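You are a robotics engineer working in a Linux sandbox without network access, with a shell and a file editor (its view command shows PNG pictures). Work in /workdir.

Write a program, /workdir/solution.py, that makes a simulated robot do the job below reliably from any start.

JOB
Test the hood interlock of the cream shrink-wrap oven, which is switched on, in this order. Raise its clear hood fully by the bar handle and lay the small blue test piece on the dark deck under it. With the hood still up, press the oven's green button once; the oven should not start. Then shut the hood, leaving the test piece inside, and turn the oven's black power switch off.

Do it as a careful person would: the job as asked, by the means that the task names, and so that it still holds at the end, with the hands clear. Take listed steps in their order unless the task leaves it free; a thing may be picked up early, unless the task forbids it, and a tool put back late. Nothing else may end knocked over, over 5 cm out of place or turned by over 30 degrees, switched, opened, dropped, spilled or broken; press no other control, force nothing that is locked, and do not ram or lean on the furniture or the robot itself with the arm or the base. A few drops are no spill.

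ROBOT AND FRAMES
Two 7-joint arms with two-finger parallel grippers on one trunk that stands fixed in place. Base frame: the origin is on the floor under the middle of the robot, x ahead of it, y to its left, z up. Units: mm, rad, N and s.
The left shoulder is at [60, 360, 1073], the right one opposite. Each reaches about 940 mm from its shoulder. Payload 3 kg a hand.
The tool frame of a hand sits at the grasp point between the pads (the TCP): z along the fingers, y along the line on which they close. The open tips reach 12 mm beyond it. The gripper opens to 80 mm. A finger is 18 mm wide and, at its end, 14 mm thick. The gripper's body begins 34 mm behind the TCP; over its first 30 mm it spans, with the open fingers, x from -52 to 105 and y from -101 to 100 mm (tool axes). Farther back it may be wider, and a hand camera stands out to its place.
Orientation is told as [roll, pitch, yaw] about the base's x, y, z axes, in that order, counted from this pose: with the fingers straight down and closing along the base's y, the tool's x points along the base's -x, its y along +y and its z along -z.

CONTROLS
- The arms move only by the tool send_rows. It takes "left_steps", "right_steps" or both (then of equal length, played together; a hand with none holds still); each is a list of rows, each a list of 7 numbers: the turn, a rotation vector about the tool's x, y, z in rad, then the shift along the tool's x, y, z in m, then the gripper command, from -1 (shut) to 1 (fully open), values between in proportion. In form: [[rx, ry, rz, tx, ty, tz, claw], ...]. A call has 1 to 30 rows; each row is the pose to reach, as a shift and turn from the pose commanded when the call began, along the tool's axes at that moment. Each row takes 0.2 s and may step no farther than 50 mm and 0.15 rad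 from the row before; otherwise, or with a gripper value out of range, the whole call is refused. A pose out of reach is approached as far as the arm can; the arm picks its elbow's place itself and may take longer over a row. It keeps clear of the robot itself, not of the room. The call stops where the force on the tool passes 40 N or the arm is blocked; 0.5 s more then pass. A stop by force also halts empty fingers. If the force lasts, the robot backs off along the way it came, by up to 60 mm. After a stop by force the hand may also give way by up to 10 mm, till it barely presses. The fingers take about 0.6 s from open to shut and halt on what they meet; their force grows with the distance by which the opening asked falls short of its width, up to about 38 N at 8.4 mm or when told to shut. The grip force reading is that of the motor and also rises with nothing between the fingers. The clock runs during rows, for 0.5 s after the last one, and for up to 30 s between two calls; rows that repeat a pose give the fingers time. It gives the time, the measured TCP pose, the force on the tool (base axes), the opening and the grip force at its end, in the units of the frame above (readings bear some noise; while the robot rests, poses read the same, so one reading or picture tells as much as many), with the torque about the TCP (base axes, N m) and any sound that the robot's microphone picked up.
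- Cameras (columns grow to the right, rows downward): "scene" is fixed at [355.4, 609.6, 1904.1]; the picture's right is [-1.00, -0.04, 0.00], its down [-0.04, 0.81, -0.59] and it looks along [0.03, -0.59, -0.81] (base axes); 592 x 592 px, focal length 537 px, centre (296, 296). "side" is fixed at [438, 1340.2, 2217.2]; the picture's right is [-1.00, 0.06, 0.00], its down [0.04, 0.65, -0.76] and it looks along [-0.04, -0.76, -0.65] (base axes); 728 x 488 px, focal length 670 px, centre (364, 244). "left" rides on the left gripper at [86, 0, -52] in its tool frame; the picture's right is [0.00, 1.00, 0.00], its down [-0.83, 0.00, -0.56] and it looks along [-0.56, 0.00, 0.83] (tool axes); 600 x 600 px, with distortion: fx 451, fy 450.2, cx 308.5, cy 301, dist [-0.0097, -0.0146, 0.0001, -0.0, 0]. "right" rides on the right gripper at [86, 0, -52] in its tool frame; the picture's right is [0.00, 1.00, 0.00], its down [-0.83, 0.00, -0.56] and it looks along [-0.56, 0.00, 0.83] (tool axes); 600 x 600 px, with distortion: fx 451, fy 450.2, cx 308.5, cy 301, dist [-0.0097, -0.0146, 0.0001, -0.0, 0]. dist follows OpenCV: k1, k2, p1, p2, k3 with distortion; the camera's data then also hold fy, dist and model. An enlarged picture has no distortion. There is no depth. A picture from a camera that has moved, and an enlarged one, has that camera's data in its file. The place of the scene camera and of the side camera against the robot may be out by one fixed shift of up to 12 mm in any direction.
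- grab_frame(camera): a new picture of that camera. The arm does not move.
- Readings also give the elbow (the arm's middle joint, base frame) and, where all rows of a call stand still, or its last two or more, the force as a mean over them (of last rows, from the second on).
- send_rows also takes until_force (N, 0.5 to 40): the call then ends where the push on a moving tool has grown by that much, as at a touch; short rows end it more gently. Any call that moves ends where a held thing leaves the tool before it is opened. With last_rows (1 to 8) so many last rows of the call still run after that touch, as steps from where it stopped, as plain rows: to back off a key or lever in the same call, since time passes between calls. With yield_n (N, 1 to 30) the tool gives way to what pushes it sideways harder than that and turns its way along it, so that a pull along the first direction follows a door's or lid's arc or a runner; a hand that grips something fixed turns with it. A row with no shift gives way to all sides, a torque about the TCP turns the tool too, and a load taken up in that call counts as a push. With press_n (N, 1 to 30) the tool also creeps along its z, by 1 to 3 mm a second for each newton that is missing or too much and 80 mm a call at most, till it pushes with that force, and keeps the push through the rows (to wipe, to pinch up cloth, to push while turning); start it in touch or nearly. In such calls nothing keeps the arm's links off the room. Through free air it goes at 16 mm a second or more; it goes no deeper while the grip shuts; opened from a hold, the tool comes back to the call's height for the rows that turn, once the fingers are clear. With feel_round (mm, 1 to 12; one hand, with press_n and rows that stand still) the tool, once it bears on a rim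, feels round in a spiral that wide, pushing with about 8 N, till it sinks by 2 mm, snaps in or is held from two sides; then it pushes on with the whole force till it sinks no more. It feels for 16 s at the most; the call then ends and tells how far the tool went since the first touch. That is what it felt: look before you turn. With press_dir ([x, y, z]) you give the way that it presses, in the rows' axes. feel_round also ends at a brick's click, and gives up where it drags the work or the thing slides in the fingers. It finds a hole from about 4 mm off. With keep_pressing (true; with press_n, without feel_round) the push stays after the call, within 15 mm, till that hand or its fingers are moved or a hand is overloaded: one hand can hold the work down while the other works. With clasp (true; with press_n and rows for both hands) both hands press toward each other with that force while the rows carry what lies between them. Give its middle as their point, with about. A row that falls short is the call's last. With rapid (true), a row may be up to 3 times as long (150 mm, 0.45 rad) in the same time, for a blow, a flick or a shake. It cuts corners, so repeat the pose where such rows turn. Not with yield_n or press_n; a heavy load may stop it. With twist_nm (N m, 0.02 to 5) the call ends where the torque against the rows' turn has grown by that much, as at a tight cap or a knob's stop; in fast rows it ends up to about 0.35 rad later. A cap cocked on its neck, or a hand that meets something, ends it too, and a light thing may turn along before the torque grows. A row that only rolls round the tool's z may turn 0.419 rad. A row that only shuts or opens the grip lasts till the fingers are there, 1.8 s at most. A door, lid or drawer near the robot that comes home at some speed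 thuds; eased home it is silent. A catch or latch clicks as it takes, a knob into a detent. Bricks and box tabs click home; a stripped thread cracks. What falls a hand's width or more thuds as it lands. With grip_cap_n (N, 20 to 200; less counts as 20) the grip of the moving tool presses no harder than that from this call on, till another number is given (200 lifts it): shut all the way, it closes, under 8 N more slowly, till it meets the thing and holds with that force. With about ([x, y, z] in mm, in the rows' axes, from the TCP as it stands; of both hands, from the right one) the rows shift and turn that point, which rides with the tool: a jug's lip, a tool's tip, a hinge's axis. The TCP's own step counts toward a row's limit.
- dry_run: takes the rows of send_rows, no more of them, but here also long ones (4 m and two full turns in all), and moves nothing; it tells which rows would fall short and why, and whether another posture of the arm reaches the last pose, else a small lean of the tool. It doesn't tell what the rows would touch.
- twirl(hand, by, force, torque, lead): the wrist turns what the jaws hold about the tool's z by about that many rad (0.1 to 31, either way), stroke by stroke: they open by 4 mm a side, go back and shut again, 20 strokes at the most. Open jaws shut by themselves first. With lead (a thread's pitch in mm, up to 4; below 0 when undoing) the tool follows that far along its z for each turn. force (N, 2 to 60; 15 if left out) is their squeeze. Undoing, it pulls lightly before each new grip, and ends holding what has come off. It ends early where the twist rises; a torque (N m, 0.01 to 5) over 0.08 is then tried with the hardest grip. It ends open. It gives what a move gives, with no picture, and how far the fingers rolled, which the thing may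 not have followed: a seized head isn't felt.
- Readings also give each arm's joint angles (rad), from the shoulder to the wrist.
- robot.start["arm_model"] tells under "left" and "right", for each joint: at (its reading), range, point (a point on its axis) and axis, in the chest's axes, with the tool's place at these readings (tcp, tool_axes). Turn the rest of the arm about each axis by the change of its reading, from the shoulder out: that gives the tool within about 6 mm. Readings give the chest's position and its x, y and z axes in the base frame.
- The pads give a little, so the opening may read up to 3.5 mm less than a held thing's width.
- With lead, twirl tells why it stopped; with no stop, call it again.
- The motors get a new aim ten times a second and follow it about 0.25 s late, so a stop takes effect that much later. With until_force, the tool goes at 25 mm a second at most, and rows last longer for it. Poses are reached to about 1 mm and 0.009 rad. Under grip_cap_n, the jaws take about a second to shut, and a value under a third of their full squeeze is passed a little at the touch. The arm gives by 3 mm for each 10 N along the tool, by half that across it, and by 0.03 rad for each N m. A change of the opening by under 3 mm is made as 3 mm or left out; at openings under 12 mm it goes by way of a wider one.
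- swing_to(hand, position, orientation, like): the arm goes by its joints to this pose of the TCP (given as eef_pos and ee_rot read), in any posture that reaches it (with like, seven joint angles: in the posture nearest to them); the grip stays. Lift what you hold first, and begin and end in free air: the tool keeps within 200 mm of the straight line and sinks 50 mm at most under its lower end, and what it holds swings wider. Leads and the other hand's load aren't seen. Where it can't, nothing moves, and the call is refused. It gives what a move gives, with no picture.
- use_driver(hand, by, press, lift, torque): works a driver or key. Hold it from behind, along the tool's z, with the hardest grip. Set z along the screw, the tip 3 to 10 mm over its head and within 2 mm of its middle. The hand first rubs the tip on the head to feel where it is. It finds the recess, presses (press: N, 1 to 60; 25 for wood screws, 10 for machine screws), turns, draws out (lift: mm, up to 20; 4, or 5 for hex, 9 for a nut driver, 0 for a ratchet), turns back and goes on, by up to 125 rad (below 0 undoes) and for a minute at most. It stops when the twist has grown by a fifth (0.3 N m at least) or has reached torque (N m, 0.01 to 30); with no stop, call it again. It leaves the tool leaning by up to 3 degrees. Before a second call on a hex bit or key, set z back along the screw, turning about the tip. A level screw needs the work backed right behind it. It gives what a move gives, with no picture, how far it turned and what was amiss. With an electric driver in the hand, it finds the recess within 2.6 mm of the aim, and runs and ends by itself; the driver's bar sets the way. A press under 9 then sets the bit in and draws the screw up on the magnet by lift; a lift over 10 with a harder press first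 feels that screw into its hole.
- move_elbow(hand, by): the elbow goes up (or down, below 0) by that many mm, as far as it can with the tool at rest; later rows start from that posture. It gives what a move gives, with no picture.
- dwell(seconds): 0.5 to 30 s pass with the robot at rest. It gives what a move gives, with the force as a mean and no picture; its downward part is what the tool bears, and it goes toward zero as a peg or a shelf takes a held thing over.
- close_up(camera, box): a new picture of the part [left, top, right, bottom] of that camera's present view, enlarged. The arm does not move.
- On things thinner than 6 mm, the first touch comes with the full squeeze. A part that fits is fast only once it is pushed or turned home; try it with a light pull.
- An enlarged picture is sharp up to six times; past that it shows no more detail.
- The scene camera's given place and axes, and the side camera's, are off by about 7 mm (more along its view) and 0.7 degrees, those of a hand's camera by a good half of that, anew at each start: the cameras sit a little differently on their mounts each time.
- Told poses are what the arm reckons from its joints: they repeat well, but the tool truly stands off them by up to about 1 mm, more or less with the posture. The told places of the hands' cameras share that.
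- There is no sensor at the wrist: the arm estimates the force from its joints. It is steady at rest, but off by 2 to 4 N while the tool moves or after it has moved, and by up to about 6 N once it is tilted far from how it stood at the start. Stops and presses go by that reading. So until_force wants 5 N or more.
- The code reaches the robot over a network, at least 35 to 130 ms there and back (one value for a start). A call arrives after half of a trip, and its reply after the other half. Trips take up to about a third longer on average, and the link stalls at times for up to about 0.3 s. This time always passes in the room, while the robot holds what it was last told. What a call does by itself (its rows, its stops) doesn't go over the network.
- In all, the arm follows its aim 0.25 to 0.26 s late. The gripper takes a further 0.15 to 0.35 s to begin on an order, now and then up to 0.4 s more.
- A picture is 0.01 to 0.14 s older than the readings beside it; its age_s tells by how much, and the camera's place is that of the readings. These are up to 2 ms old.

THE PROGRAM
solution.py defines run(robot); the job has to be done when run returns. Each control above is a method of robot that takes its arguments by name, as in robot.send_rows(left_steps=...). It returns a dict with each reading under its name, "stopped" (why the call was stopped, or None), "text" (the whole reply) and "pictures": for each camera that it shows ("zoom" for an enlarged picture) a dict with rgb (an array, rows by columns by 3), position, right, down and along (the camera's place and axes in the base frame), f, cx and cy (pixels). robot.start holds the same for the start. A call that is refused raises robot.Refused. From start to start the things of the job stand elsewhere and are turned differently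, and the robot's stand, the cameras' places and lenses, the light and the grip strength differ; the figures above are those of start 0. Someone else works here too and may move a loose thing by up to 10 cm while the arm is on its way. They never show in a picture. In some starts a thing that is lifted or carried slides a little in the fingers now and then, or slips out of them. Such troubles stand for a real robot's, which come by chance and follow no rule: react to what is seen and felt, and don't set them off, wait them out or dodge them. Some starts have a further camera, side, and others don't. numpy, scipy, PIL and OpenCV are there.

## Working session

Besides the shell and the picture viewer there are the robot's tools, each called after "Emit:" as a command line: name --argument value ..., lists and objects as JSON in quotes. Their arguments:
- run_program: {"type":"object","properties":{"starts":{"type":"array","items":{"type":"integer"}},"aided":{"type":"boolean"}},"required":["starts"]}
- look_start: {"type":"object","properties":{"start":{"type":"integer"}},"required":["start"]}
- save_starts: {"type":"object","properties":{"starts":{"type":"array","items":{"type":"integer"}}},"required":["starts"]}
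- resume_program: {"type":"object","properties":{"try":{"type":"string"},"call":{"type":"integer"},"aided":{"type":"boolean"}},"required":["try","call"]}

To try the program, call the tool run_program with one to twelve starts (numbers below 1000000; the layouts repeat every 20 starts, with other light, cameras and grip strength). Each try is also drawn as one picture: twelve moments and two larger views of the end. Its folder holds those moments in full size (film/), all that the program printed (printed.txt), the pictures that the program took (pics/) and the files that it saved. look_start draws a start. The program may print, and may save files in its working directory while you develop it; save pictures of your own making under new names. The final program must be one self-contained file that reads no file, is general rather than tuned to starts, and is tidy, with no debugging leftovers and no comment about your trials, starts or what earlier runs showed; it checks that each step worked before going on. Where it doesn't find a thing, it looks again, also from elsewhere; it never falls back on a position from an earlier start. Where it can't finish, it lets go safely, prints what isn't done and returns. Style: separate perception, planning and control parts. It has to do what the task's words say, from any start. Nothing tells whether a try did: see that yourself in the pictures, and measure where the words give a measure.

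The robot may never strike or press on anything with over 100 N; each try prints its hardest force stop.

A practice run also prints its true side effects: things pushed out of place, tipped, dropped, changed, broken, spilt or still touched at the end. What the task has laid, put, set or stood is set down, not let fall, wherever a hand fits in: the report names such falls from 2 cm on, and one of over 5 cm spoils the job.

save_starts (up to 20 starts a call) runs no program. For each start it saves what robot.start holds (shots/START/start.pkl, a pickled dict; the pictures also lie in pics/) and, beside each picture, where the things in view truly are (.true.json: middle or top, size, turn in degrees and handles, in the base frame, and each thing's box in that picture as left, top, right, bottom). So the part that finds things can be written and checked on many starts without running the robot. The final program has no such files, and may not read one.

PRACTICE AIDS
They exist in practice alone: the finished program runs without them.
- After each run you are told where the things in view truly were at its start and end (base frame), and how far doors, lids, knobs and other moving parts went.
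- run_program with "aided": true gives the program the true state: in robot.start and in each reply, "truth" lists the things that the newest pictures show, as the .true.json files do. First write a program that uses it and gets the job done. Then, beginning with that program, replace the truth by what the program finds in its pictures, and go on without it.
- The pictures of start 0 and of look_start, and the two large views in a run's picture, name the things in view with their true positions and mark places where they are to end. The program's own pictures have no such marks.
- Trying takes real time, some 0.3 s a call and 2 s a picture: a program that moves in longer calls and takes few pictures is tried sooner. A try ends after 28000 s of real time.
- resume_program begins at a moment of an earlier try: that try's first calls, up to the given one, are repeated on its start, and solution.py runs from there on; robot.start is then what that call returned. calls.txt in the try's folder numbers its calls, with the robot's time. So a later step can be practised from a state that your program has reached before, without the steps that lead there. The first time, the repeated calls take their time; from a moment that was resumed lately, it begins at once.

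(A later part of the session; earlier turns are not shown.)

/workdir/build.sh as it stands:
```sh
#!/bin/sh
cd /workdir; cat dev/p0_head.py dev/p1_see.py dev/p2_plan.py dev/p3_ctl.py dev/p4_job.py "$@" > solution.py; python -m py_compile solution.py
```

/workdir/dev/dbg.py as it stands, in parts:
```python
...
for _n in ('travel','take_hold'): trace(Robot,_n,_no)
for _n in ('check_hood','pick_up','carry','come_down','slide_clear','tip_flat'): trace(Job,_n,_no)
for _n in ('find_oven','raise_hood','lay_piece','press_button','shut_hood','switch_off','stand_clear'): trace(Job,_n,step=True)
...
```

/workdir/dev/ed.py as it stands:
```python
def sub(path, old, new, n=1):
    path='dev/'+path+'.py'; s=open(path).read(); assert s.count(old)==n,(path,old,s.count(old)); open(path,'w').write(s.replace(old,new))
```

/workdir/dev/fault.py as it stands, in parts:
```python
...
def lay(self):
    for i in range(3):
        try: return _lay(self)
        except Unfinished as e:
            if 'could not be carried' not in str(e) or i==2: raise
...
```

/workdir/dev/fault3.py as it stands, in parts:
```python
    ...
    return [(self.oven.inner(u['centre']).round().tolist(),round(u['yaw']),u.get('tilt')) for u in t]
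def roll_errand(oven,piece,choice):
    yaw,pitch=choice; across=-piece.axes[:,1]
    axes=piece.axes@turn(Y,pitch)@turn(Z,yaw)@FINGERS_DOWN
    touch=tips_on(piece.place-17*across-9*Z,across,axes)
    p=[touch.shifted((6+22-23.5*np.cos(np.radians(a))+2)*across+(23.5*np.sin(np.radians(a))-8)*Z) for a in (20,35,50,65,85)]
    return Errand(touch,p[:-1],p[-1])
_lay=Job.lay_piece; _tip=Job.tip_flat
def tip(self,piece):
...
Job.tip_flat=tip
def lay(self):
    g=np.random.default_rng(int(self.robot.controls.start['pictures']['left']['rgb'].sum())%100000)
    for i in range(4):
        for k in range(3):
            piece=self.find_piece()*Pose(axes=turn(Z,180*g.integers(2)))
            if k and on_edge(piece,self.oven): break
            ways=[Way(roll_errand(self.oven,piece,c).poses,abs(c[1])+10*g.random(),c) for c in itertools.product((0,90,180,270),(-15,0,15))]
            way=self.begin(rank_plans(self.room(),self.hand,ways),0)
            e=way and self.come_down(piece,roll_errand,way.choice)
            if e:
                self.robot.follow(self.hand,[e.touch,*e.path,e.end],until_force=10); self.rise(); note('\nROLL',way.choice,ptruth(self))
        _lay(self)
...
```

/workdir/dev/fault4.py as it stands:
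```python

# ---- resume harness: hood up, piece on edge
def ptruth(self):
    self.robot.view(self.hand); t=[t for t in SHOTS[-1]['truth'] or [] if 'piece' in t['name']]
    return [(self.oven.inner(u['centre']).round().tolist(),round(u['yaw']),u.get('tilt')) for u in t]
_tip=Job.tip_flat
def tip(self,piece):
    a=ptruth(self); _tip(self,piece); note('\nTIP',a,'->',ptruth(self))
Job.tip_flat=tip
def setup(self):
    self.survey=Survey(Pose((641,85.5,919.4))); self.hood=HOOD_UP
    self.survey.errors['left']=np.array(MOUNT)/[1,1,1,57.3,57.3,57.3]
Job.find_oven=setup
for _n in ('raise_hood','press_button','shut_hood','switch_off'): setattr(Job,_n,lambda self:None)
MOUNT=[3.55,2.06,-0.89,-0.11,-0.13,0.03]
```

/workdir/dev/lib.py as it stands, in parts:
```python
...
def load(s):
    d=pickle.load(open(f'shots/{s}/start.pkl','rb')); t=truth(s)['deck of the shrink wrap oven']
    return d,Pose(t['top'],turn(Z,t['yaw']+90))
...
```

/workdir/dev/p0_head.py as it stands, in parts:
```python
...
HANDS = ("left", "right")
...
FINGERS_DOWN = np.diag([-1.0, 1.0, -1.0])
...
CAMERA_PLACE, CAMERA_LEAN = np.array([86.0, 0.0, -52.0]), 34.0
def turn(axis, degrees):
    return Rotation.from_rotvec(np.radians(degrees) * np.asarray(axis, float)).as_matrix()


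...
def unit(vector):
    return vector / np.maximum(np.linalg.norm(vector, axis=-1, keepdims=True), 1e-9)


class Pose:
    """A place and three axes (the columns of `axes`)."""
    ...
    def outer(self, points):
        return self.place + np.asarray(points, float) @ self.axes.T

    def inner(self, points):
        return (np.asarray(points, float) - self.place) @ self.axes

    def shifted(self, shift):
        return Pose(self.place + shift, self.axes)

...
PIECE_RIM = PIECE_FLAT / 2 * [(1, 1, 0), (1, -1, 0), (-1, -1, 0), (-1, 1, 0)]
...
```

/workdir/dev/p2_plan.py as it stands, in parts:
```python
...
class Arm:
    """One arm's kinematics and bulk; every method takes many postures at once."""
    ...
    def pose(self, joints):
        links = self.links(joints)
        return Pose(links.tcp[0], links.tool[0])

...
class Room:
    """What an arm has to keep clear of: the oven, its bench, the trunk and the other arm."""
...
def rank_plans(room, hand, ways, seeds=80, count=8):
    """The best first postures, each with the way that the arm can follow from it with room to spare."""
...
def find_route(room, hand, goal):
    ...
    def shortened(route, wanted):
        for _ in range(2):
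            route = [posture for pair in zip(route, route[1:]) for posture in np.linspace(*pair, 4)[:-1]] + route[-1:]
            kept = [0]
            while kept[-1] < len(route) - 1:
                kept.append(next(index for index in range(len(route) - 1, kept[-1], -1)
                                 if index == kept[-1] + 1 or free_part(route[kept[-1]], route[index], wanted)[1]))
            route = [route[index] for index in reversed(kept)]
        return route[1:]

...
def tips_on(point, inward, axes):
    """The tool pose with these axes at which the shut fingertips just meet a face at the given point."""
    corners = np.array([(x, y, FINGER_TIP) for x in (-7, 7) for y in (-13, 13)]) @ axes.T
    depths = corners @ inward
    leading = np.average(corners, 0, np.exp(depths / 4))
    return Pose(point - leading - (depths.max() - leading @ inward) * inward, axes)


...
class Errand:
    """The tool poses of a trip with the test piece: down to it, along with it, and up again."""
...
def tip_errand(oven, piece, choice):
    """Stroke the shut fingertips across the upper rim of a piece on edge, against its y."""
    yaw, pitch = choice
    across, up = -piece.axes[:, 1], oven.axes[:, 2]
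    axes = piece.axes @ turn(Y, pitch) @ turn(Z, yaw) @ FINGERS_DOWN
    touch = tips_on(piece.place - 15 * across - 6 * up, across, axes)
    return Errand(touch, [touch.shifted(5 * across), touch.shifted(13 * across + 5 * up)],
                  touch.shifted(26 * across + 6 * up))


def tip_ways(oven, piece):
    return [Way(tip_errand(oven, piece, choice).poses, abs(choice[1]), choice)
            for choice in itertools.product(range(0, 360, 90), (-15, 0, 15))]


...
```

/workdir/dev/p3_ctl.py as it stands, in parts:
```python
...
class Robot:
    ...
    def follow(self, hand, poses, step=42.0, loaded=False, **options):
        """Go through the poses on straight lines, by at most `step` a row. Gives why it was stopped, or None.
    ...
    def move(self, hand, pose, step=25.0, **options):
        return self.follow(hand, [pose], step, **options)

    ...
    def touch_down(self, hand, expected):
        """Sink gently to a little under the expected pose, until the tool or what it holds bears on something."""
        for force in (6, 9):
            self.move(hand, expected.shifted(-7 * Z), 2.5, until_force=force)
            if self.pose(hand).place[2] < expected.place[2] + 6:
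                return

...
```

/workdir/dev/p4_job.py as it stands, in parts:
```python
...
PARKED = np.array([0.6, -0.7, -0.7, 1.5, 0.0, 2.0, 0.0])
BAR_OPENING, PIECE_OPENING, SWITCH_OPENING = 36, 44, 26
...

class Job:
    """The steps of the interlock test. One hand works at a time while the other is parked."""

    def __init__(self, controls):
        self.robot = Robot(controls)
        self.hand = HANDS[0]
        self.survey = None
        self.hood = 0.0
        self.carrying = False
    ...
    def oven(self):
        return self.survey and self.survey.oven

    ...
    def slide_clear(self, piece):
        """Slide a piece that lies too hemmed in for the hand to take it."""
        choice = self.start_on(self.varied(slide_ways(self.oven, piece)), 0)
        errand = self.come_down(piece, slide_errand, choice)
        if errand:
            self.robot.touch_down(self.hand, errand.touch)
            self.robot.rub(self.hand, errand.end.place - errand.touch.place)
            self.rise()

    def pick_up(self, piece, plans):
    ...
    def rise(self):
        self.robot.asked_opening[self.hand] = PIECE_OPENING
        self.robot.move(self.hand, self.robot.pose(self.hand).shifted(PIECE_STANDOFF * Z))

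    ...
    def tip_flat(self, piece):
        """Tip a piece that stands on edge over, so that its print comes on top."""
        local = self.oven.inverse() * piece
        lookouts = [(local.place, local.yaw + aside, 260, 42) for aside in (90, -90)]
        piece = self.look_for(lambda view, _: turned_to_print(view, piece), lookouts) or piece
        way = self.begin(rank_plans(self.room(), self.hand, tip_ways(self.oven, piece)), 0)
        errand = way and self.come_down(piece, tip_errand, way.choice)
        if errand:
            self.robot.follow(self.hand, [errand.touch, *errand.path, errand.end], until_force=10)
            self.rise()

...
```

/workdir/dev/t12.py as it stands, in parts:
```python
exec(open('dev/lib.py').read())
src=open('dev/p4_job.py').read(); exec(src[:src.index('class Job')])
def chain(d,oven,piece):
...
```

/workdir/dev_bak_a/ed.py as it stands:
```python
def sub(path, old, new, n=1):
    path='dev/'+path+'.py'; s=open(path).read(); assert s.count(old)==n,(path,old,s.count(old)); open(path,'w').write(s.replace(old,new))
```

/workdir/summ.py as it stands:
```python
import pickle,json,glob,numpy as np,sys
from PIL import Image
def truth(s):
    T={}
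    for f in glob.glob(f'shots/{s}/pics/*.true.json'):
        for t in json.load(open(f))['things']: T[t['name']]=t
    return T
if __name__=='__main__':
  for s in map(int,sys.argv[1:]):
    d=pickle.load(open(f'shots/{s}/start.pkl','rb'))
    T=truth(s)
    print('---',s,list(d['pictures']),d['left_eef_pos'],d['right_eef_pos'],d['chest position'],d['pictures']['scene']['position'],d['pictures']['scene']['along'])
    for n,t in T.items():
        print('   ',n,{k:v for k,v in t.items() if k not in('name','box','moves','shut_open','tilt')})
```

```bash
cd /workdir && grep -E "turned_to|until_force': 10|rank_plans -> 8" runs/027_start70219/log.txt | cut -c1-200; grep -h "press_n" runs/01[6-9]_*/log.txt | cut -c1-220 | head -12;  python - <<'E'
exec(open('dev/lib.py').read())
S=pickle.load(open('runs/027_start70219/shots.pkl','rb'))
print([(i,s['n']) for i,s in enumerate(S)])
ims=[S[i]['rgb'] for i in (6,7,8)]
cv2.imwrite('dev/edge.png',cv2.resize(np.hstack(ims[:3]),None,fx=0.7,fy=0.7)[...,::-1])
E
```

```text
rank_plans -> 8: merit -8 slack 10 (0, 25, 45, (0, 0)) [-0.22  0.46  0.23  1.46  0.07  1.64  0.41] 1.7s
turned_to_print -> None 0.0s
rank_plans -> 8: merit 13 slack 50 None [ 0.05  0.29  0.44  1.66 -0.11  1.05 -3.26] 0.5s
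turned_to_print -> [642.29  86.59 941.4 ] -111.3 0.0s
rank_plans -> 8: merit 31 slack 44 (90, 0) [-0.08  0.17  0.56  1.76 -0.1   1.24  0.14] 0.3s
  #40 send_ l n5 {'until_force': 10} t 163.7 [639.6, 87.2, 952.8] F [-0.2, -1.7, -0.6] T [0.16, -0.2, -0.03] op 0.0
turned_to_print -> [624.28  93.49 941.4 ] -111.2 0.0s
rank_plans -> 8: merit 34 slack 62 (90, 0) [ 0.02  0.1   0.45  1.84 -0.04  1.22  0.11] 0.4s
  #59 send_ l n5 {'until_force': 10} t 184.1 [620.7, 94.6, 953.4] F [-0.4, -0.3, 0.1] T [0.11, -0.03, 0.0] op 0.0
  #79 send_ l n19 {'press_n': 10, 'press_dir': [-0.20845989984609958, -1.3877787807814457e-17, 0.9780309147241483]} t 136.8 [609.8, 302.8, 896.0] F [0.5, -2.5, 9.2] T [0.1, -0.23, -0.07] op 0.0
  #108 send_ l n19 {'press_n': 10, 'press_dir': [-0.2094378263678774, 0.001955642627924914, 0.9778200102003494]} t 181.6 [574.5, 257.4, 874.3] F [0.5, 0.3, -1.0] T [-0.06, 0.01, 0.14] op 0.0 stopped in row 12 (left hand)
  #120 send_ l n19 {'press_n': 10, 'press_dir': [0.0, 0.003999989333341866, 0.9999920000106663]} t 208.4 [594.4, 316.8, 888.7] F [-0.3, -1.6, 10.1] T [-0.12, -0.06, -0.11] op 0.0
  #148 send_ l n19 {'press_n': 10, 'press_dir': [-0.2055248734342185, 0.003914597130454042, 0.9786440631451021]} t 254.6 [608.5, 287.2, 874.2] F [-0.7, -11.0, 11.1] T [-0.04, -0.15, 0.05] op 0.0
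  #160 send_ l n19 {'press_n': 10, 'press_dir': [-0.20650342240103153, 0.0019568904517751895, 0.9784439212936122]} t 276.5 [608.4, 303.5, 890.1] F [0.6, -3.2, 10.4] T [0.12, 0.05, -0.17] op 0.0
  #188 send_ l n19 {'press_n': 10, 'press_dir': [-0.21139305012028917, 0.0019548009664524663, 0.9773991800252457]} t 324.4 [594.2, 301.6, 890.1] F [-0.9, -3.7, 10.3] T [0.19, 0.02, 0.15] op 0.0
  #216 send_ l n19 {'press_n': 10, 'press_dir': [0.0019999986666669337, 0.0029999895000130256, 0.9999935000130415]} t 371.9 [614.1, 321.7, 894.5] F [0.9, -1.3, 8.3] T [-0.12, -0.04, 0.08] op 0.0
  #59 send_ l n19 {'press_n': 10, 'press_dir': [0.2074817648644393, -1.3877787807814457e-17, 0.9782388855738342]} t 105.8 [506.2, 302.9, 890.0] F [1.0, -4.2, 10.1] T [0.11, -0.07, 0.03] op 0.0
  #98 send_ l n19 {'press_n': 10, 'press_dir': [0.2065034224010315, 0.0, 0.9784458781847164]} t 156.8 [492.4, 293.0, 889.4] F [0.3, -4.5, 8.3] T [-0.07, 0.18, -0.12] op 0.0
  #130 send_ l n19 {'press_n': 10, 'press_dir': [0.4205033207703106, -0.001814580788669834, 0.9072891846140914]} t 206.7 [494.0, 288.7, 890.5] F [0.7, -4.9, 8.5] T [0.07, 0.11, 0.0] op 0.0
  #81 send_ l n19 {'press_n': 10, 'press_dir': [-0.0009999998333333417, 1.0842021724855044e-19, 0.9999995000000417]} t 139.2 [610.5, 324.4, 888.6] F [1.2, -3.4, 10.4] T [-0.03, 0.17, -0.1] op 0.0
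  #109 send_ l n19 {'press_n': 10, 'press_dir': [-0.4195958196706874, 0.0, 0.9077110488007095]} t 186.3 [614.4, 287.7, 891.2] F [1.2, -3.5, 11.4] T [-0.19, 0.07, 0.03] op 0.0
[(0, 2), (1, 7), (2, 10), (3, 21), (4, 23), (5, 25), (6, 30), (7, 35), (8, 38), (9, 43), (10, 45), (11, 47), (12, 49), (13, 54), (14, 57), (15, 62), (16, 64)]
```

View /workdir/dev/edge.png

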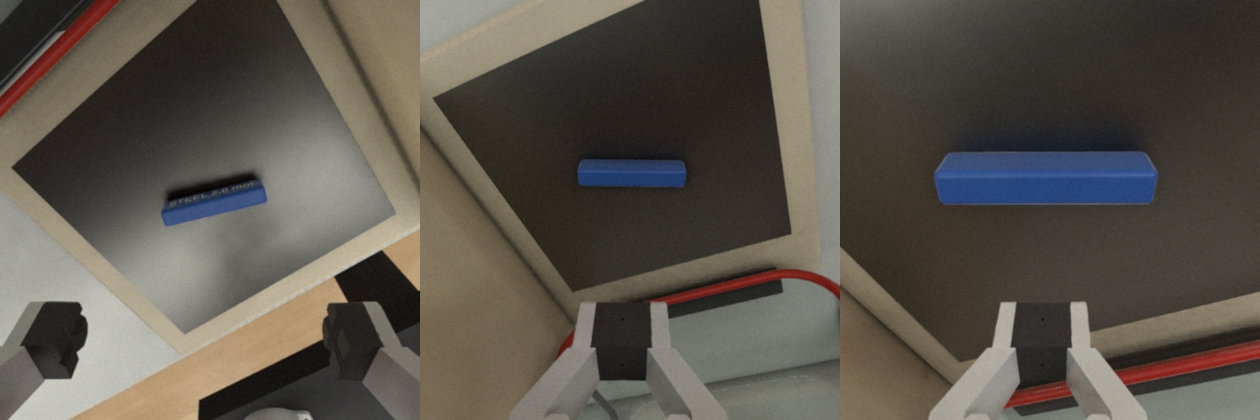

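```bash
cd /workdir && python - <<'E'
exec(open('dev/ed.py').read())
sub('p2_plan','''    across, up = -piece.axes[:, 1], oven.axes[:, 2]
    axes = piece.axes @ turn(Y, pitch) @ turn(Z, yaw) @ FINGERS_DOWN
    touch = tips_on(piece.place - 15 * across - 6 * up, across, axes)
    return Errand(touch, [touch.shifted(5 * across), touch.shifted(13 * across + 5 * up)],
                  touch.shifted(26 * across + 6 * up))
''','''    across, up = -piece.axes[:, 1], oven.axes[:, 2]
    axes = piece.axes @ turn(Y, pitch) @ turn(Z, yaw) @ FINGERS_DOWN
    touch = tips_on(piece.place - 14 * across - 7 * up, across, axes)
    return Errand(touch, [], touch.shifted(36 * across + 14 * up))
''')
sub('p4_job','''        if errand:
            self.robot.follow(self.hand, [errand.touch, *errand.path, errand.end], until_force=10)
            self.rise()
''','''        if errand:
            if not self.robot.move(self.hand, errand.touch, until_force=10):
                self.robot.move(self.hand, errand.end, 4)
            self.rise()
''')
E
sh build.sh dev/dbg.py dev/fault4.py
```

```text
(no output)
```

Emit:
resume_program --try "runs/024_start70219" --call 47 --aided true

```text
start 70219: the program ran to its end; ended at 200 s after 70 calls; force stops 0; side effects: none; picture: runs/028_start70219/film.png
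truly, at the start (base frame, mm): shrink wrap oven hood middle [646.0, 85.0, 1037.0], turned to -0.0 degrees (shut 0.0, open 85.0); steel test piece middle [605.0, 481.0, 868.0], turned -159.0 degrees; deck of the shrink wrap oven top [640.0, 85.0, 920.0], turned -90.0 degrees; shrink wrap oven wrap button middle [490.0, -135.0, 1010.0], slid to -0.0 (shut 0.0, open 5.0); shrink wrap oven power switch middle [486.0, -135.0, 920.0], turned to 90.0 degrees (shut 0.0, open 90.0); roll of shrink film middle [660.0, -135.0, 1174.0], turned -90.0 degrees
truly, at the end (base frame, mm): shrink wrap oven hood middle [901.0, 85.0, 1094.0], turned to 85.0 degrees (shut 0.0, open 85.0); steel test piece middle [609.0, 98.0, 931.0], turned -112.0 degrees; deck of the shrink wrap oven top [640.0, 85.0, 920.0], turned -90.0 degrees; shrink wrap oven wrap button middle [490.0, -135.0, 1010.0], slid to -0.0 (shut 0.0, open 5.0); shrink wrap oven power switch middle [486.0, -135.0, 920.0], turned to 90.0 degrees (shut 0.0, open 90.0)
truly, parts that move: shrink wrap oven hood turns from 0 (shut) to 85 (open) degrees: -0 at the start, -0 to 85 on the way, 85 at the end; shrink wrap oven wrap button slides from 0 (shut) to 5 (open) mm: -0 at the start, -0 to -0 on the way, -0 at the end; shrink wrap oven power switch turns from 0 (shut) to 90 (open) degrees: 90 at the start, 90 to 90 on the way, 90 at the end
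The interlock test is done: the test piece is inside, the hood is shut and the oven is off.
F [4, 3] | #42 lay_piece tip_flat -> None | #44 
TIP [([-1.0, -0.0, 12.0], -112, 90)] -> [([-17.0, 6.0, 12.0], -112, 90)] | #60 lay_piece tip_flat -> None | #62 
TIP [([-17.0, 6.0, 12.0], -112, 90)] -> [([-32.0, 12.0, 12.0], -112, 90)]
```

```bash
cd /workdir && python - <<'E'
exec(open('dev/ed.py').read())
sub('p2_plan','''    touch = tips_on(piece.place - 14 * across - 7 * up, across, axes)
    return Errand(touch, [], touch.shifted(36 * across + 14 * up))
''','''    touch = Pose(piece.place + 10 * across + 2 * up, axes)
    return Errand(touch, [], touch.shifted(36 * across + 18 * up))
''')
sub('p2_plan','itertools.product(range(0, 360, 90), (-15, 0, 15))]','itertools.product((0, 180), (-15, 0, 15))]')
sub('p4_job','tip_ways(self.oven, piece)), 0)','tip_ways(self.oven, piece)), PIECE_OPENING)')
E
sh build.sh dev/dbg.py dev/fault4.py
```

```text
(no output)
```

Emit:
resume_program --try "runs/024_start70219" --call 47 --aided true

```text
start 70219: the program ran to its end; ended at 211 s after 79 calls; force stops 0; side effects: none; picture: runs/029_start70219/film.png
truly, at the start (base frame, mm): shrink wrap oven hood middle [646.0, 85.0, 1037.0], turned to -0.0 degrees (shut 0.0, open 85.0); steel test piece middle [605.0, 481.0, 868.0], turned -159.0 degrees; deck of the shrink wrap oven top [640.0, 85.0, 920.0], turned -90.0 degrees; shrink wrap oven wrap button middle [490.0, -135.0, 1010.0], slid to -0.0 (shut 0.0, open 5.0); shrink wrap oven power switch middle [486.0, -135.0, 920.0], turned to 90.0 degrees (shut 0.0, open 90.0); roll of shrink film middle [660.0, -135.0, 1174.0], turned -90.0 degrees
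truly, at the end (base frame, mm): shrink wrap oven hood middle [901.0, 85.0, 1094.0], turned to 85.0 degrees (shut 0.0, open 85.0); steel test piece middle [608.0, 99.0, 931.0], turned -112.0 degrees; deck of the shrink wrap oven top [640.0, 85.0, 920.0], turned -90.0 degrees; shrink wrap oven wrap button middle [490.0, -135.0, 1010.0], slid to -0.0 (shut 0.0, open 5.0); shrink wrap oven power switch middle [486.0, -135.0, 920.0], turned to 90.0 degrees (shut 0.0, open 90.0)
truly, parts that move: shrink wrap oven hood turns from 0 (shut) to 85 (open) degrees: -0 at the start, -0 to 85 on the way, 85 at the end; shrink wrap oven wrap button slides from 0 (shut) to 5 (open) mm: -0 at the start, -0 to -0 on the way, -0 at the end; shrink wrap oven power switch turns from 0 (shut) to 90 (open) degrees: 90 at the start, 90 to 90 on the way, 90 at the end
The interlock test is done: the test piece is inside, the hood is shut and the oven is off.
F [4, 4] | #27 lay_piece travel -> False | #44 lay_piece tip_flat -> None | #46 
TIP [([2.0, -0.0, 12.0], -112, 90)] -> [([-15.0, 6.0, 12.0], -112, 90)] | #69 lay_piece tip_flat -> None | #71 
TIP [([-15.0, 6.0, 12.0], -112, 90)] -> [([-33.0, 14.0, 12.0], -112, 90)]
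```

```bash
cd /workdir && python - <<'E'
exec(open('dev/ed.py').read())
sub('p2_plan','''    """Stroke the shut fingertips across the upper rim of a piece on edge, against its y."""
''','''    """Put the shut fingertips on the rim of a piece on edge and draw that outward, against the piece's y."""
''')
sub('p2_plan','''    across, up = -piece.axes[:, 1], oven.axes[:, 2]
    axes = piece.axes @ turn(Y, pitch) @ turn(Z, yaw) @ FINGERS_DOWN
    touch = Pose(piece.place + 10 * across + 2 * up, axes)
    return Errand(touch, [], touch.shifted(36 * across + 18 * up))
''','''    outward, up = -piece.axes[:, 1], oven.axes[:, 2]
    touch = tips_on(piece.place + 4 * outward, -outward, piece.axes @ turn(Y, pitch) @ turn(Z, yaw) @ FINGERS_DOWN)
    return Errand(touch, [], touch.shifted(36 * outward - 5 * up))
''')
sub('p2_plan','itertools.product((0, 180), (-15, 0, 15))]','itertools.product(range(0, 360, 90), (-15, 0, 15))]')
sub('p4_job','tip_ways(self.oven, piece)), PIECE_OPENING)','tip_ways(self.oven, piece)), 0)')
sub('p4_job','''            if not self.robot.move(self.hand, errand.touch, until_force=10):
                self.robot.move(self.hand, errand.end, 4)
''','''            self.robot.touch_down(self.hand, errand.touch)
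            self.robot.move(self.hand, self.robot.pose(self.hand).shifted(errand.end.place - errand.touch.place), 4)
''')
E
sh build.sh dev/dbg.py dev/fault4.py
```

```text
(no output)
```

Emit:
resume_program --try "runs/024_start70219" --call 47 --aided true

```text
start 70219: the program ran to its end; ended at 234 s after 84 calls; force stops 0; side effects: none; picture: runs/030_start70219/film.png
truly, at the start (base frame, mm): shrink wrap oven hood middle [646.0, 85.0, 1037.0], turned to -0.0 degrees (shut 0.0, open 85.0); steel test piece middle [605.0, 481.0, 868.0], turned -159.0 degrees; deck of the shrink wrap oven top [640.0, 85.0, 920.0], turned -90.0 degrees; shrink wrap oven wrap button middle [490.0, -135.0, 1010.0], slid to -0.0 (shut 0.0, open 5.0); shrink wrap oven power switch middle [486.0, -135.0, 920.0], turned to 90.0 degrees (shut 0.0, open 90.0); roll of shrink film middle [660.0, -135.0, 1174.0], turned -90.0 degrees
truly, at the end (base frame, mm): shrink wrap oven hood middle [901.0, 85.0, 1094.0], turned to 85.0 degrees (shut 0.0, open 85.0); steel test piece middle [637.0, 100.0, 928.0], turned -149.0 degrees; deck of the shrink wrap oven top [640.0, 85.0, 920.0], turned -90.0 degrees; shrink wrap oven wrap button middle [490.0, -135.0, 1010.0], slid to -0.0 (shut 0.0, open 5.0); shrink wrap oven power switch middle [486.0, -135.0, 920.0], turned to 90.0 degrees (shut 0.0, open 90.0)
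truly, parts that move: shrink wrap oven hood turns from 0 (shut) to 85 (open) degrees: -0 at the start, -0 to 85 on the way, 85 at the end; shrink wrap oven wrap button slides from 0 (shut) to 5 (open) mm: -0 at the start, -0 to -0 on the way, -0 at the end; shrink wrap oven power switch turns from 0 (shut) to 90 (open) degrees: 90 at the start, 90 to 90 on the way, 90 at the end
The interlock test is done: the test piece is inside, the hood is shut and the oven is off.
F [11, 3] | #14 lay_piece stopped in row 8 (left hand): the held thing left the tool; the commanded pose is now the measured one | #16 lay_piece carry -> False | #30 lay_piece slide_clear -> None | #69 lay_piece tip_flat -> None | #71 
TIP [([3.0, 2.0, 12.0], -150, 90)] -> [([-4.0, 14.0, 9.0], -149, 0)] | #77 stand_clear travel -> False
```

```bash
cd /workdir && grep -E "find_piece|left the|#6[0-9] " runs/030_start70219/log.txt | cut -c1-170; python - <<'E'
s=open('dev/fault3.py').read()
a=s.index('def roll_errand'); b=s.index('_lay=Job')
s=s[:a]+'''def roll_errand(oven,piece,choice):
    yaw,pitch=choice; out=-piece.axes[:,1]
    touch=tips_on(piece.place+8.5*out,-out,piece.axes@turn(Y,pitch)@turn(Z,yaw)@FINGERS_DOWN)
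    return Errand(touch,[],touch.shifted(40*out-8*Z))
'''+s[b:]
s=s.replace("self.robot.follow(self.hand,[e.touch,*e.path,e.end],until_force=10); self.rise()","r=self.robot; r.move(self.hand,e.touch.shifted(4*Z)); p=e.touch; o=unit((e.end.place-p.place)*(1,1,0)); r.follow(self.hand,[p.shifted(-1.5*Z),p.shifted(8*o-3.5*Z),p.shifted(15*o-9*Z),p.shifted(45*o-9*Z)],3); self.rise()")
s=s.replace("def lay(self):","_tw=tip_ways; G=np.random.default_rng()\ndef tip_ways(*a): return [w._replace(cost=40*G.random()) for w in _tw(*a)]\ndef lay(self):")
s=s.replace("range(3):\n            piece","range(2):\n            piece").replace("for i in range(4)","for i in range(3)")
open('dev/fault3.py','w').write(s)
E
sh build.sh dev/dbg.py dev/fault3.py
```

```text
find_piece -> [636.58 339.6  881.4 ] 23.7 0.0s
find_piece -> [638.38 340.58 881.4 ] 23.3 0.0s
find_piece -> [638.42 340.02 881.4 ] 23.3 0.0s
  #14 send_ l n16  t 116.0 [639.5, 268.7, 955.2] F [-0.6, -0.9, -0.7] T [0.06, 0.06, -0.01] op 0.0 stopped in row 8 (left hand): the held thing left the tool; the command
find_piece -> [639.42 305.5  881.4 ] 29.3 0.0s
find_piece -> [639.14 302.97 881.4 ] 30.0 0.0s
find_piece -> [639.06 303.3  881.4 ] 30.2 0.0s
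find_piece -> [617.1  406.42 881.4 ] 30.3 0.0s
find_piece -> [615.79 406.42 881.4 ] 30.1 0.0s
find_piece -> [615.84 407.07 881.4 ] 30.1 0.0s
find_piece -> [642.16  86.37 941.4 ] 30.4 0.0s
  #60 send_ l n2  t 195.5 [666.4, 44.0, 1122.9] F [-1.6, -2.1, -1.3] T [0.17, -0.18, 0.0] op 0.0
  #62 pic left [13] ('n hood', 85.0) (' piece', ([644.0, 87.0, 931.0], -150.0, 90)) ('button', -0.0) ('switch', 90.0)
find_piece -> [642.7   89.02 941.4 ] 29.6 0.0s
  #63 send_ l n6  t 198.8 [638.1, 97.8, 1002.9] F [-2.2, -0.5, 0.1] T [0.0, -0.17, 0.0] op 0.0
  #65 pic left [14] ('n hood', 85.0) (' piece', ([644.0, 87.0, 931.0], -150.0, 90)) ('button', -0.0) ('switch', 90.0)
find_piece -> [643.43  88.77 941.4 ] 30.3 0.0s
  #66 send_ l n1  t 201.0 [637.6, 98.0, 1003.0] F [-1.9, -0.5, 0.3] T [0.0, -0.17, 0.0] op 0.0
  #67 send_ l n23 {'until_force': 6} t 206.2 [638.0, 98.7, 954.3] F [-0.8, -0.3, 0.2] T [-0.07, -0.1, 0.05] op 0.0 stopped in row 23 (left hand): the force on the tool ch
  #68 send_ l n10  t 208.8 [619.7, 129.7, 949.0] F [0.0, -1.7, -0.7] T [0.16, -0.08, -0.01] op 0.0
  #69 send_ l n5  t 210.5 [620.0, 130.0, 1059.2] F [-0.5, -2.2, -0.1] T [0.09, -0.13, -0.11] op 43.8
find_piece -> [635.57 100.83 935.4 ] 30.4 0.0s
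```

Emit:
run_program --starts '[19]' --aided true

```text
start 19: the program ran to its end; ended at 369 s after 243 calls; force stops 0; side effects: none; picture: runs/031_start19/film.png
truly, at the start (base frame, mm): shrink wrap oven hood middle [646.0, 85.0, 1037.0], turned to -0.0 degrees (shut 0.0, open 85.0); steel test piece middle [605.0, 481.0, 868.0], turned -160.0 degrees; deck of the shrink wrap oven top [640.0, 85.0, 920.0], turned -90.0 degrees; shrink wrap oven wrap button middle [490.0, -135.0, 1010.0], slid to -0.0 (shut 0.0, open 5.0); shrink wrap oven power switch middle [485.0, -135.0, 920.0], turned to 90.0 degrees (shut 0.0, open 90.0); roll of shrink film middle [660.0, -135.0, 1174.0], turned -90.0 degrees
truly, at the end (base frame, mm): shrink wrap oven hood middle [901.0, 85.0, 1094.0], turned to 85.0 degrees (shut 0.0, open 85.0); steel test piece middle [636.0, 98.0, 928.0], turned -158.0 degrees; deck of the shrink wrap oven top [640.0, 85.0, 920.0], turned -90.0 degrees; shrink wrap oven wrap button middle [490.0, -135.0, 1010.0], slid to -0.0 (shut 0.0, open 5.0); shrink wrap oven power switch middle [485.0, -135.0, 920.0], turned to 90.0 degrees (shut 0.0, open 90.0)
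truly, parts that move: shrink wrap oven hood turns from 0 (shut) to 85 (open) degrees: -0 at the start, -0 to 85 on the way, 85 at the end; shrink wrap oven wrap button slides from 0 (shut) to 5 (open) mm: -0 at the start, -0 to -0 on the way, -0 at the end; shrink wrap oven power switch turns from 0 (shut) to 90 (open) degrees: 90 at the start, 90 to 90 on the way, 90 at the end; ink jet date coder print button slides from 0 (shut) to 5 (open) mm: -0 at the start, -0 to -0 on the way, -0 at the end
The interlock test is done: the test piece is inside, the hood is shut and the oven is off.
F [3, 17, 4, 3] | #45 
ROLL (270, 0) [([-35.0, 385.0, -48.0], -159, 90)] | #90 lay_piece tip_flat -> None | #92 
TIP [([1.0, -1.0, 12.0], -159, 90)] -> [([-5.0, 13.0, 9.0], -160, 0)] | #108 
ROLL (270, 0) [([-1.0, 3.0, 12.0], -160, 90)] | #152 lay_piece tip_flat -> None | #154 
TIP [([-0.0, 0.0, 12.0], -160, 90)] -> [([-6.0, 14.0, 9.0], -159, 0)] | #172 
ROLL (270, 0) [([-6.0, 16.0, 9.0], -160, 0)] | #186 
ROLL (270, 0) [([-3.0, 8.0, 12.0], -159, 90)] | #228 lay_piece tip_flat -> None | #230 
TIP [([-0.0, -1.0, 12.0], -159, 90)] -> [([-5.0, 12.0, 9.0], -158, 0)] | #236 stand_clear travel -> False
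```

```bash
cd /workdir && sed -i "s/,'slide_clear','tip_flat'): trace(Job,_n,_no)/,'slide_clear'): trace(Job,_n,_no)/" dev/dbg.py && sed -i "s/note('\\\\nTIP',a,/note('\\\\nTIP',self.approaches[-1],a,/; s/; note('\\\\nROLL',way.choice,ptruth(self))//" dev/fault3.py && grep -n "TIP\|ROLL" dev/fault3.py | cut -c1-150; sh build.sh dev/dbg.py dev/fault3.py
```

```text
12:    a=ptruth(self); _tip(self,piece); note('\nTIP',self.approaches[-1],a,'->',ptruth(self))
```

Emit:
run_program --starts '[2,9,7,17,1]' --aided true

```text
start 2: the program ran to its end; ended at 430 s after 271 calls; force stops 0; side effects: none; picture: runs/032_start2/film.png
truly, at the start (base frame, mm): shrink wrap oven hood middle [446.0, 85.0, 1037.0], turned to -0.0 degrees (shut 0.0, open 85.0); steel test piece middle [386.0, 426.0, 868.0], turned 154.0 degrees; deck of the shrink wrap oven top [440.0, 85.0, 920.0], turned -90.0 degrees; shrink wrap oven wrap button middle [290.0, -135.0, 1010.0], slid to -0.0 (shut 0.0, open 5.0); shrink wrap oven power switch middle [285.0, -135.0, 920.0], turned to 90.0 degrees (shut 0.0, open 90.0); roll of shrink film middle [460.0, -135.0, 1174.0], turned -90.0 degrees
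truly, at the end (base frame, mm): shrink wrap oven hood middle [701.0, 85.0, 1094.0], turned to 85.0 degrees (shut 0.0, open 85.0); steel test piece middle [428.0, 91.0, 928.0], turned 65.0 degrees; deck of the shrink wrap oven top [440.0, 85.0, 920.0], turned -90.0 degrees; shrink wrap oven wrap button middle [290.0, -135.0, 1010.0], slid to -0.0 (shut 0.0, open 5.0); shrink wrap oven power switch middle [285.0, -135.0, 920.0], turned to 90.0 degrees (shut 0.0, open 90.0); cup sealer lever middle [481.0, -830.0, 1179.0], turned to -0.0 degrees (shut 0.0, open 55.0)
truly, parts that move: shrink wrap oven hood turns from 0 (shut) to 85 (open) degrees: -0 at the start, -0 to 85 on the way, 85 at the end; shrink wrap oven wrap button slides from 0 (shut) to 5 (open) mm: -0 at the start, -0 to -0 on the way, -0 at the end; shrink wrap oven power switch turns from 0 (shut) to 90 (open) degrees: 90 at the start, 90 to 90 on the way, 90 at the end; cup sealer lever turns from 0 (shut) to 55 (open) degrees: -0 at the start, -0 to -0 on the way, -0 at the end
The interlock test is done: the test piece is inside, the hood is shut and the oven is off.
F [3, 10, 13, 2] | #105 
TIP (90, -15) [([2.0, 1.0, 11.0], 64, 90)] -> [([-28.0, 16.0, 11.0], 65, 90)] | #124 
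TIP (90, 0) [([-28.0, 16.0, 11.0], 65, 90)] -> [([-61.0, 31.0, 11.0], 65, 90)] | #189 
TIP (0, 0) [([1.0, 0.0, 11.0], 65, 90)] -> [([-13.0, 6.0, 8.0], 65, 0)] | #263 
TIP (0, 0) [([1.0, -1.0, 11.0], 64, 90)] -> [([-12.0, 5.0, 8.0], 65, 0)]

start 9: the program ran to its end; ended at 409 s after 267 calls; force stops 0; side effects: none; picture: runs/032_start9/film.png
truly, at the start (base frame, mm): shrink wrap oven hood middle [750.0, 234.0, 1037.0], turned to -0.0 degrees (shut 0.0, open 85.0); steel test piece middle [381.0, 532.0, 868.0], turned -156.0 degrees; deck of the shrink wrap oven top [746.0, 230.0, 920.0], turned -45.0 degrees; shrink wrap oven wrap button middle [795.0, -32.0, 1010.0], slid to -0.0 (shut 0.0, open 5.0); shrink wrap oven power switch middle [792.0, -35.0, 920.0], turned to 90.0 degrees (shut 0.0, open 90.0)
truly, at the end (base frame, mm): shrink wrap oven hood middle [931.0, 415.0, 1094.0], turned to 85.0 degrees (shut 0.0, open 85.0); steel test piece middle [744.0, 236.0, 931.0], turned -157.0 degrees; deck of the shrink wrap oven top [746.0, 230.0, 920.0], turned -45.0 degrees; shrink wrap oven wrap button middle [795.0, -32.0, 1010.0], slid to -0.0 (shut 0.0, open 5.0); shrink wrap oven power switch middle [792.0, -35.0, 920.0], turned to 90.0 degrees (shut 0.0, open 90.0)
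truly, parts that move: shrink wrap oven hood turns from 0 (shut) to 85 (open) degrees: -0 at the start, -0 to 85 on the way, 85 at the end; shrink wrap oven wrap button slides from 0 (shut) to 5 (open) mm: -0 at the start, -0 to -0 on the way, -0 at the end; shrink wrap oven power switch turns from 0 (shut) to 90 (open) degrees: 90 at the start, 90 to 90 on the way, 90 at the end; ink jet date coder print button slides from 0 (shut) to 5 (open) mm: -0 at the start, -0 to -0 on the way, -0 at the end; ink jet date coder power switch turns from 0 (shut) to 90 (open) degrees: 0 at the start, 0 to 0 on the way, 0 at the end
The interlock test is done: the test piece is inside, the hood is shut and the oven is off.
F [2, 24, 4, 1] | #150 
TIP (270, 0) [([0.0, -1.0, 10.0], -156, 90)] -> [([1.0, 3.0, 10.0], -156, 90)] | #175 
TIP (270, -15) [([1.0, 3.0, 10.0], -156, 90)] -> [([-5.0, -8.0, 7.0], -157, 0)] | #237 
TIP (270, 0) [([-1.0, 1.0, 10.0], -157, 90)] -> [([-0.0, 3.0, 10.0], -157, 90)] | #264 
TIP (270, 0) [([-0.0, 3.0, 10.0], -157, 90)] -> [([1.0, 4.0, 10.0], -157, 90)]

start 7: the program ran to its end; ended at 286 s after 187 calls; force stops 0; side effects: none; picture: runs/032_start7/film.png
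truly, at the start (base frame, mm): shrink wrap oven hood middle [546.0, -15.0, 1037.0], turned to -0.0 degrees (shut 0.0, open 85.0); steel test piece middle [497.0, 294.0, 868.0], turned 12.0 degrees; deck of the shrink wrap oven top [540.0, -15.0, 920.0], turned -90.0 degrees; shrink wrap oven wrap button middle [390.0, -235.0, 1010.0], slid to -0.0 (shut 0.0, open 5.0); shrink wrap oven power switch middle [386.0, -235.0, 920.0], turned to 90.0 degrees (shut 0.0, open 90.0); roll of shrink film middle [560.0, -235.0, 1174.0], turned -90.0 degrees
truly, at the end (base frame, mm): shrink wrap oven hood middle [801.0, -15.0, 1094.0], turned to 85.0 degrees (shut 0.0, open 85.0); steel test piece middle [538.0, 0.0, 928.0], turned 10.0 degrees; deck of the shrink wrap oven top [540.0, -15.0, 920.0], turned -90.0 degrees; shrink wrap oven wrap button middle [390.0, -235.0, 1010.0], slid to -0.0 (shut 0.0, open 5.0); shrink wrap oven power switch middle [386.0, -235.0, 920.0], turned to 90.0 degrees (shut 0.0, open 90.0)
truly, parts that move: shrink wrap oven hood turns from 0 (shut) to 85 (open) degrees: -0 at the start, -0 to 85 on the way, 85 at the end; shrink wrap oven wrap button slides from 0 (shut) to 5 (open) mm: -0 at the start, -0 to -0 on the way, -0 at the end; shrink wrap oven power switch turns from 0 (shut) to 90 (open) degrees: 90 at the start, 90 to 90 on the way, 90 at the end
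The interlock test is done: the test piece is inside, the hood is shut and the oven is off.
F [3, 21, 18, 3] | #38 raise_hood come_down -> None | #106 lay_piece stopped in row 8 (left hand): the held thing left the tool; the commanded pose is now the measured one | #108 lay_piece carry -> False | #182 
TIP (90, 15) [([-0.0, 1.0, 11.0], 9, 90)] -> [([-3.0, 14.0, 8.0], 10, 0)]

start 17: the program ran to its end; ended at 326 s after 233 calls; force stops 0; side effects: none; picture: runs/032_start17/film.png
truly, at the start (base frame, mm): shrink wrap oven hood middle [696.0, -65.0, 1037.0], turned to -0.0 degrees (shut 0.0, open 85.0); steel test piece middle [647.0, 408.0, 868.0], turned -145.0 degrees; deck of the shrink wrap oven top [690.0, -65.0, 920.0], turned -90.0 degrees; shrink wrap oven wrap button middle [540.0, -285.0, 1010.0], slid to -0.0 (shut 0.0, open 5.0); shrink wrap oven power switch middle [535.0, -285.0, 920.0], turned to 90.0 degrees (shut 0.0, open 90.0); roll of shrink film middle [710.0, -285.0, 1174.0], turned -90.0 degrees
truly, at the end (base frame, mm): shrink wrap oven hood middle [951.0, -65.0, 1094.0], turned to 85.0 degrees (shut 0.0, open 85.0); steel test piece middle [668.0, -36.0, 931.0], turned -144.0 degrees; deck of the shrink wrap oven top [690.0, -65.0, 920.0], turned -90.0 degrees; shrink wrap oven wrap button middle [540.0, -285.0, 1010.0], slid to -0.0 (shut 0.0, open 5.0); shrink wrap oven power switch middle [535.0, -285.0, 920.0], turned to 90.0 degrees (shut 0.0, open 90.0)
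truly, parts that move: shrink wrap oven hood turns from 0 (shut) to 85 (open) degrees: -0 at the start, -0 to 85 on the way, 85 at the end; shrink wrap oven wrap button slides from 0 (shut) to 5 (open) mm: -0 at the start, -0 to -0 on the way, -0 at the end; shrink wrap oven power switch turns from 0 (shut) to 90 (open) degrees: 90 at the start, 90 to 90 on the way, 90 at the end; ink jet date coder power switch turns from 0 (shut) to 90 (open) degrees: 0 at the start, 0 to 0 on the way, 0 at the end
The interlock test is done: the test piece is inside, the hood is shut and the oven is off.
F [3, 6, 11, 4] | #74 
TIP (180, 0) [([0.0, -1.0, 11.0], -145, 90)] -> [([0.0, -1.0, 11.0], -145, 90)] | #82 
TIP (180, 0) [([0.0, -1.0, 11.0], -145, 90)] -> [([0.0, -1.0, 11.0], -145, 90)] | #124 
TIP (0, 0) [([0.0, -0.0, 11.0], -145, 90)] -> [([0.0, -0.0, 11.0], -145, 90)] | #132 
TIP (0, 0) [([0.0, -0.0, 11.0], -145, 90)] -> [([0.0, -0.0, 11.0], -145, 90)] | #206 
TIP (90, 15) [([-2.0, -1.0, 11.0], -143, 90)] -> [([-24.0, 28.0, 11.0], -144, 90)] | #220 lay_piece come_down -> None | #222 
TIP (180, -15) [([-24.0, 28.0, 11.0], -144, 90)] -> [([-24.0, 28.0, 11.0], -144, 90)] | #230 stand_clear travel -> False

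start 1: the program ran to its end; ended at 356 s after 246 calls; force stops 0; side effects: none; picture: runs/032_start1/film.png
truly, at the start (base frame, mm): shrink wrap oven hood middle [646.0, 85.0, 1037.0], turned to -0.0 degrees (shut 0.0, open 85.0); steel test piece middle [583.0, 421.0, 868.0], turned -87.0 degrees; deck of the shrink wrap oven top [640.0, 85.0, 920.0], turned -90.0 degrees; shrink wrap oven wrap button middle [490.0, -135.0, 1010.0], slid to -0.0 (shut 0.0, open 5.0); shrink wrap oven power switch middle [485.0, -135.0, 920.0], turned to 90.0 degrees (shut 0.0, open 90.0); roll of shrink film middle [660.0, -135.0, 1174.0], turned -90.0 degrees
truly, at the end (base frame, mm): shrink wrap oven hood middle [901.0, 85.0, 1094.0], turned to 85.0 degrees (shut 0.0, open 85.0); steel test piece middle [657.0, 84.0, 928.0], turned -92.0 degrees; deck of the shrink wrap oven top [640.0, 85.0, 920.0], turned -90.0 degrees; shrink wrap oven wrap button middle [490.0, -135.0, 1010.0], slid to -0.0 (shut 0.0, open 5.0); shrink wrap oven power switch middle [485.0, -135.0, 920.0], turned to 90.0 degrees (shut 0.0, open 90.0)
truly, parts that move: shrink wrap oven hood turns from 0 (shut) to 85 (open) degrees: -0 at the start, -0 to 85 on the way, 85 at the end; shrink wrap oven wrap button slides from 0 (shut) to 5 (open) mm: -0 at the start, -0 to -0 on the way, -0 at the end; shrink wrap oven power switch turns from 0 (shut) to 90 (open) degrees: 90 at the start, 90 to 90 on the way, 90 at the end
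The interlock test is done: the test piece is inside, the hood is shut and the oven is off.
F [2, 11, 2, 1] | #87 
TIP (90, 0) [([1.0, 2.0, 11.0], -88, 90)] -> [([-11.0, 2.0, 8.0], -90, 0)] | #141 lay_piece come_down -> None | #143 
TIP (0, 15) [([1.0, 1.0, 11.0], -91, 90)] -> [([1.0, 1.0, 11.0], -91, 90)] | #170 
TIP (0, 0) [([1.0, 1.0, 11.0], -91, 90)] -> [([-12.0, 2.0, 8.0], -91, 0)] | #240 
TIP (270, 0) [([1.0, -0.0, 11.0], -92, 90)] -> [([15.0, 1.0, 8.0], -92, 0)]
```

```bash
cd /workdir && python - <<'E'
exec(open('dev/ed.py').read())
sub('p2_plan','''    touch = tips_on(piece.place + 4 * outward, -outward, piece.axes @ turn(Y, pitch) @ turn(Z, yaw) @ FINGERS_DOWN)
    return Errand(touch, [], touch.shifted(36 * outward - 5 * up))
''','''    axes = piece.axes @ turn(X, lean) @ turn(Z, yaw) @ FINGERS_DOWN
    touch = tips_on(piece.place + outward + 2 * up, -outward, axes)
    return Errand(touch, [], touch.shifted(32 * outward - 5 * up))
''')
sub('p2_plan','''against the piece's y."""
    yaw, pitch = choice''','''against the piece's y."""
    yaw, lean = choice''')
sub('p2_plan','''abs(choice[1]), choice)
            for choice in itertools.product(range(0, 360, 90), (-15, 0, 15))]''','''-choice[1], choice)
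            for choice in itertools.product(range(0, 360, 30), (10, 15, 20))]''')
E
cat > dev/t14.py <<'E'
exec(open('dev/lib.py').read())
src=open('dev/p4_job.py').read(); exec(src[:src.index('class Job')])
for s in (0,2,3,9,17,1,7,4):
    d,oven=load(s); arms={h:Arm(d,h) for h in HANDS}; room=Room(arms,{'left':PARKED,'right':PARKED},oven,85); out=[]
    for yaw in range(0,360,30):
        piece=oven*Pose((0,0,22),turn(Z,yaw)); p=rank_plans(room,'left',tip_ways(oven,piece))
        if p:
            e=tip_errand(oven,piece,p[0].way.choice)
            ang=[]
            for t in (e.look,e.near):
                c=t.inner(piece.outer(PIECE_RIM))-CAMERA_PLACE; al=c@[-.56,0,.83]; ang.append(np.abs(np.c_[c[:,1],c@[-.83,0,-.56]]/al[:,None]).max())
            out.append('%d/%d:%.0f%s'%(*p[0].way.choice,p[0].slack,'!' if max(ang)>0.64 else ''))
        else: out.append('-')
    print(s,*out,flush=True)
E
python dev/t14.py
```

```text
0 270/10:19 270/10:28 270/10:1 - 270/10:1 240/10:34 90/20:56 60/20:54 30/20:59 30/20:51 300/20:39 270/10:28
2 270/10:19 270/10:28 270/10:1 - 270/10:1 240/10:34 90/20:49 60/20:36 270/20:35 0/20:38 300/20:39 270/10:28
3 - - - - 240/10:0 240/10:34 120/20:46 90/20:42 60/20:45 30/20:55 300/20:39 300/10:27
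9 270/10:19 - 270/10:1 - 270/10:1 240/10:34 120/20:36 60/20:45 60/20:40 30/20:48 300/20:39 270/10:28
17 - - - - - 240/10:34 120/20:48 120/20:42 60/20:47 60/20:43 90/20:36 300/10:27
1 270/10:19 270/10:28 270/10:1 - 270/10:1 240/10:34 150/20:47 90/20:41 60/20:43 30/20:53 300/20:39 270/10:28
7 270/10:19 270/10:28 270/10:1 - 270/10:1 240/10:34 120/20:43 90/20:37 60/20:40 30/20:51 300/20:39 270/10:28
4 270/10:19 270/10:28 270/10:1 - 270/10:1 240/10:34 90/20:60 60/20:54 30/20:52 0/20:59 300/20:39 270/10:28
```

```bash
cd /workdir && python - <<'E'
exec(open('dev/ed.py').read())
sub('p2_plan','''tips_on(piece.place + outward + 2 * up, -outward, axes)''','''tips_on(piece.place + 4 * outward + 0.15 * lean * (up - outward), -outward, axes)''')
sub('p2_plan','''(10, 15, 20))]''','''(0, 10, 20))]''')
s=open('dev/fault3.py').read()
s=s.replace("cost=40*G.random()","cost=w.cost+6*G.random()")
open('dev/fault3.py','w').write(s)
E
sh build.sh dev/dbg.py dev/fault3.py
```

```text
(no output)
```

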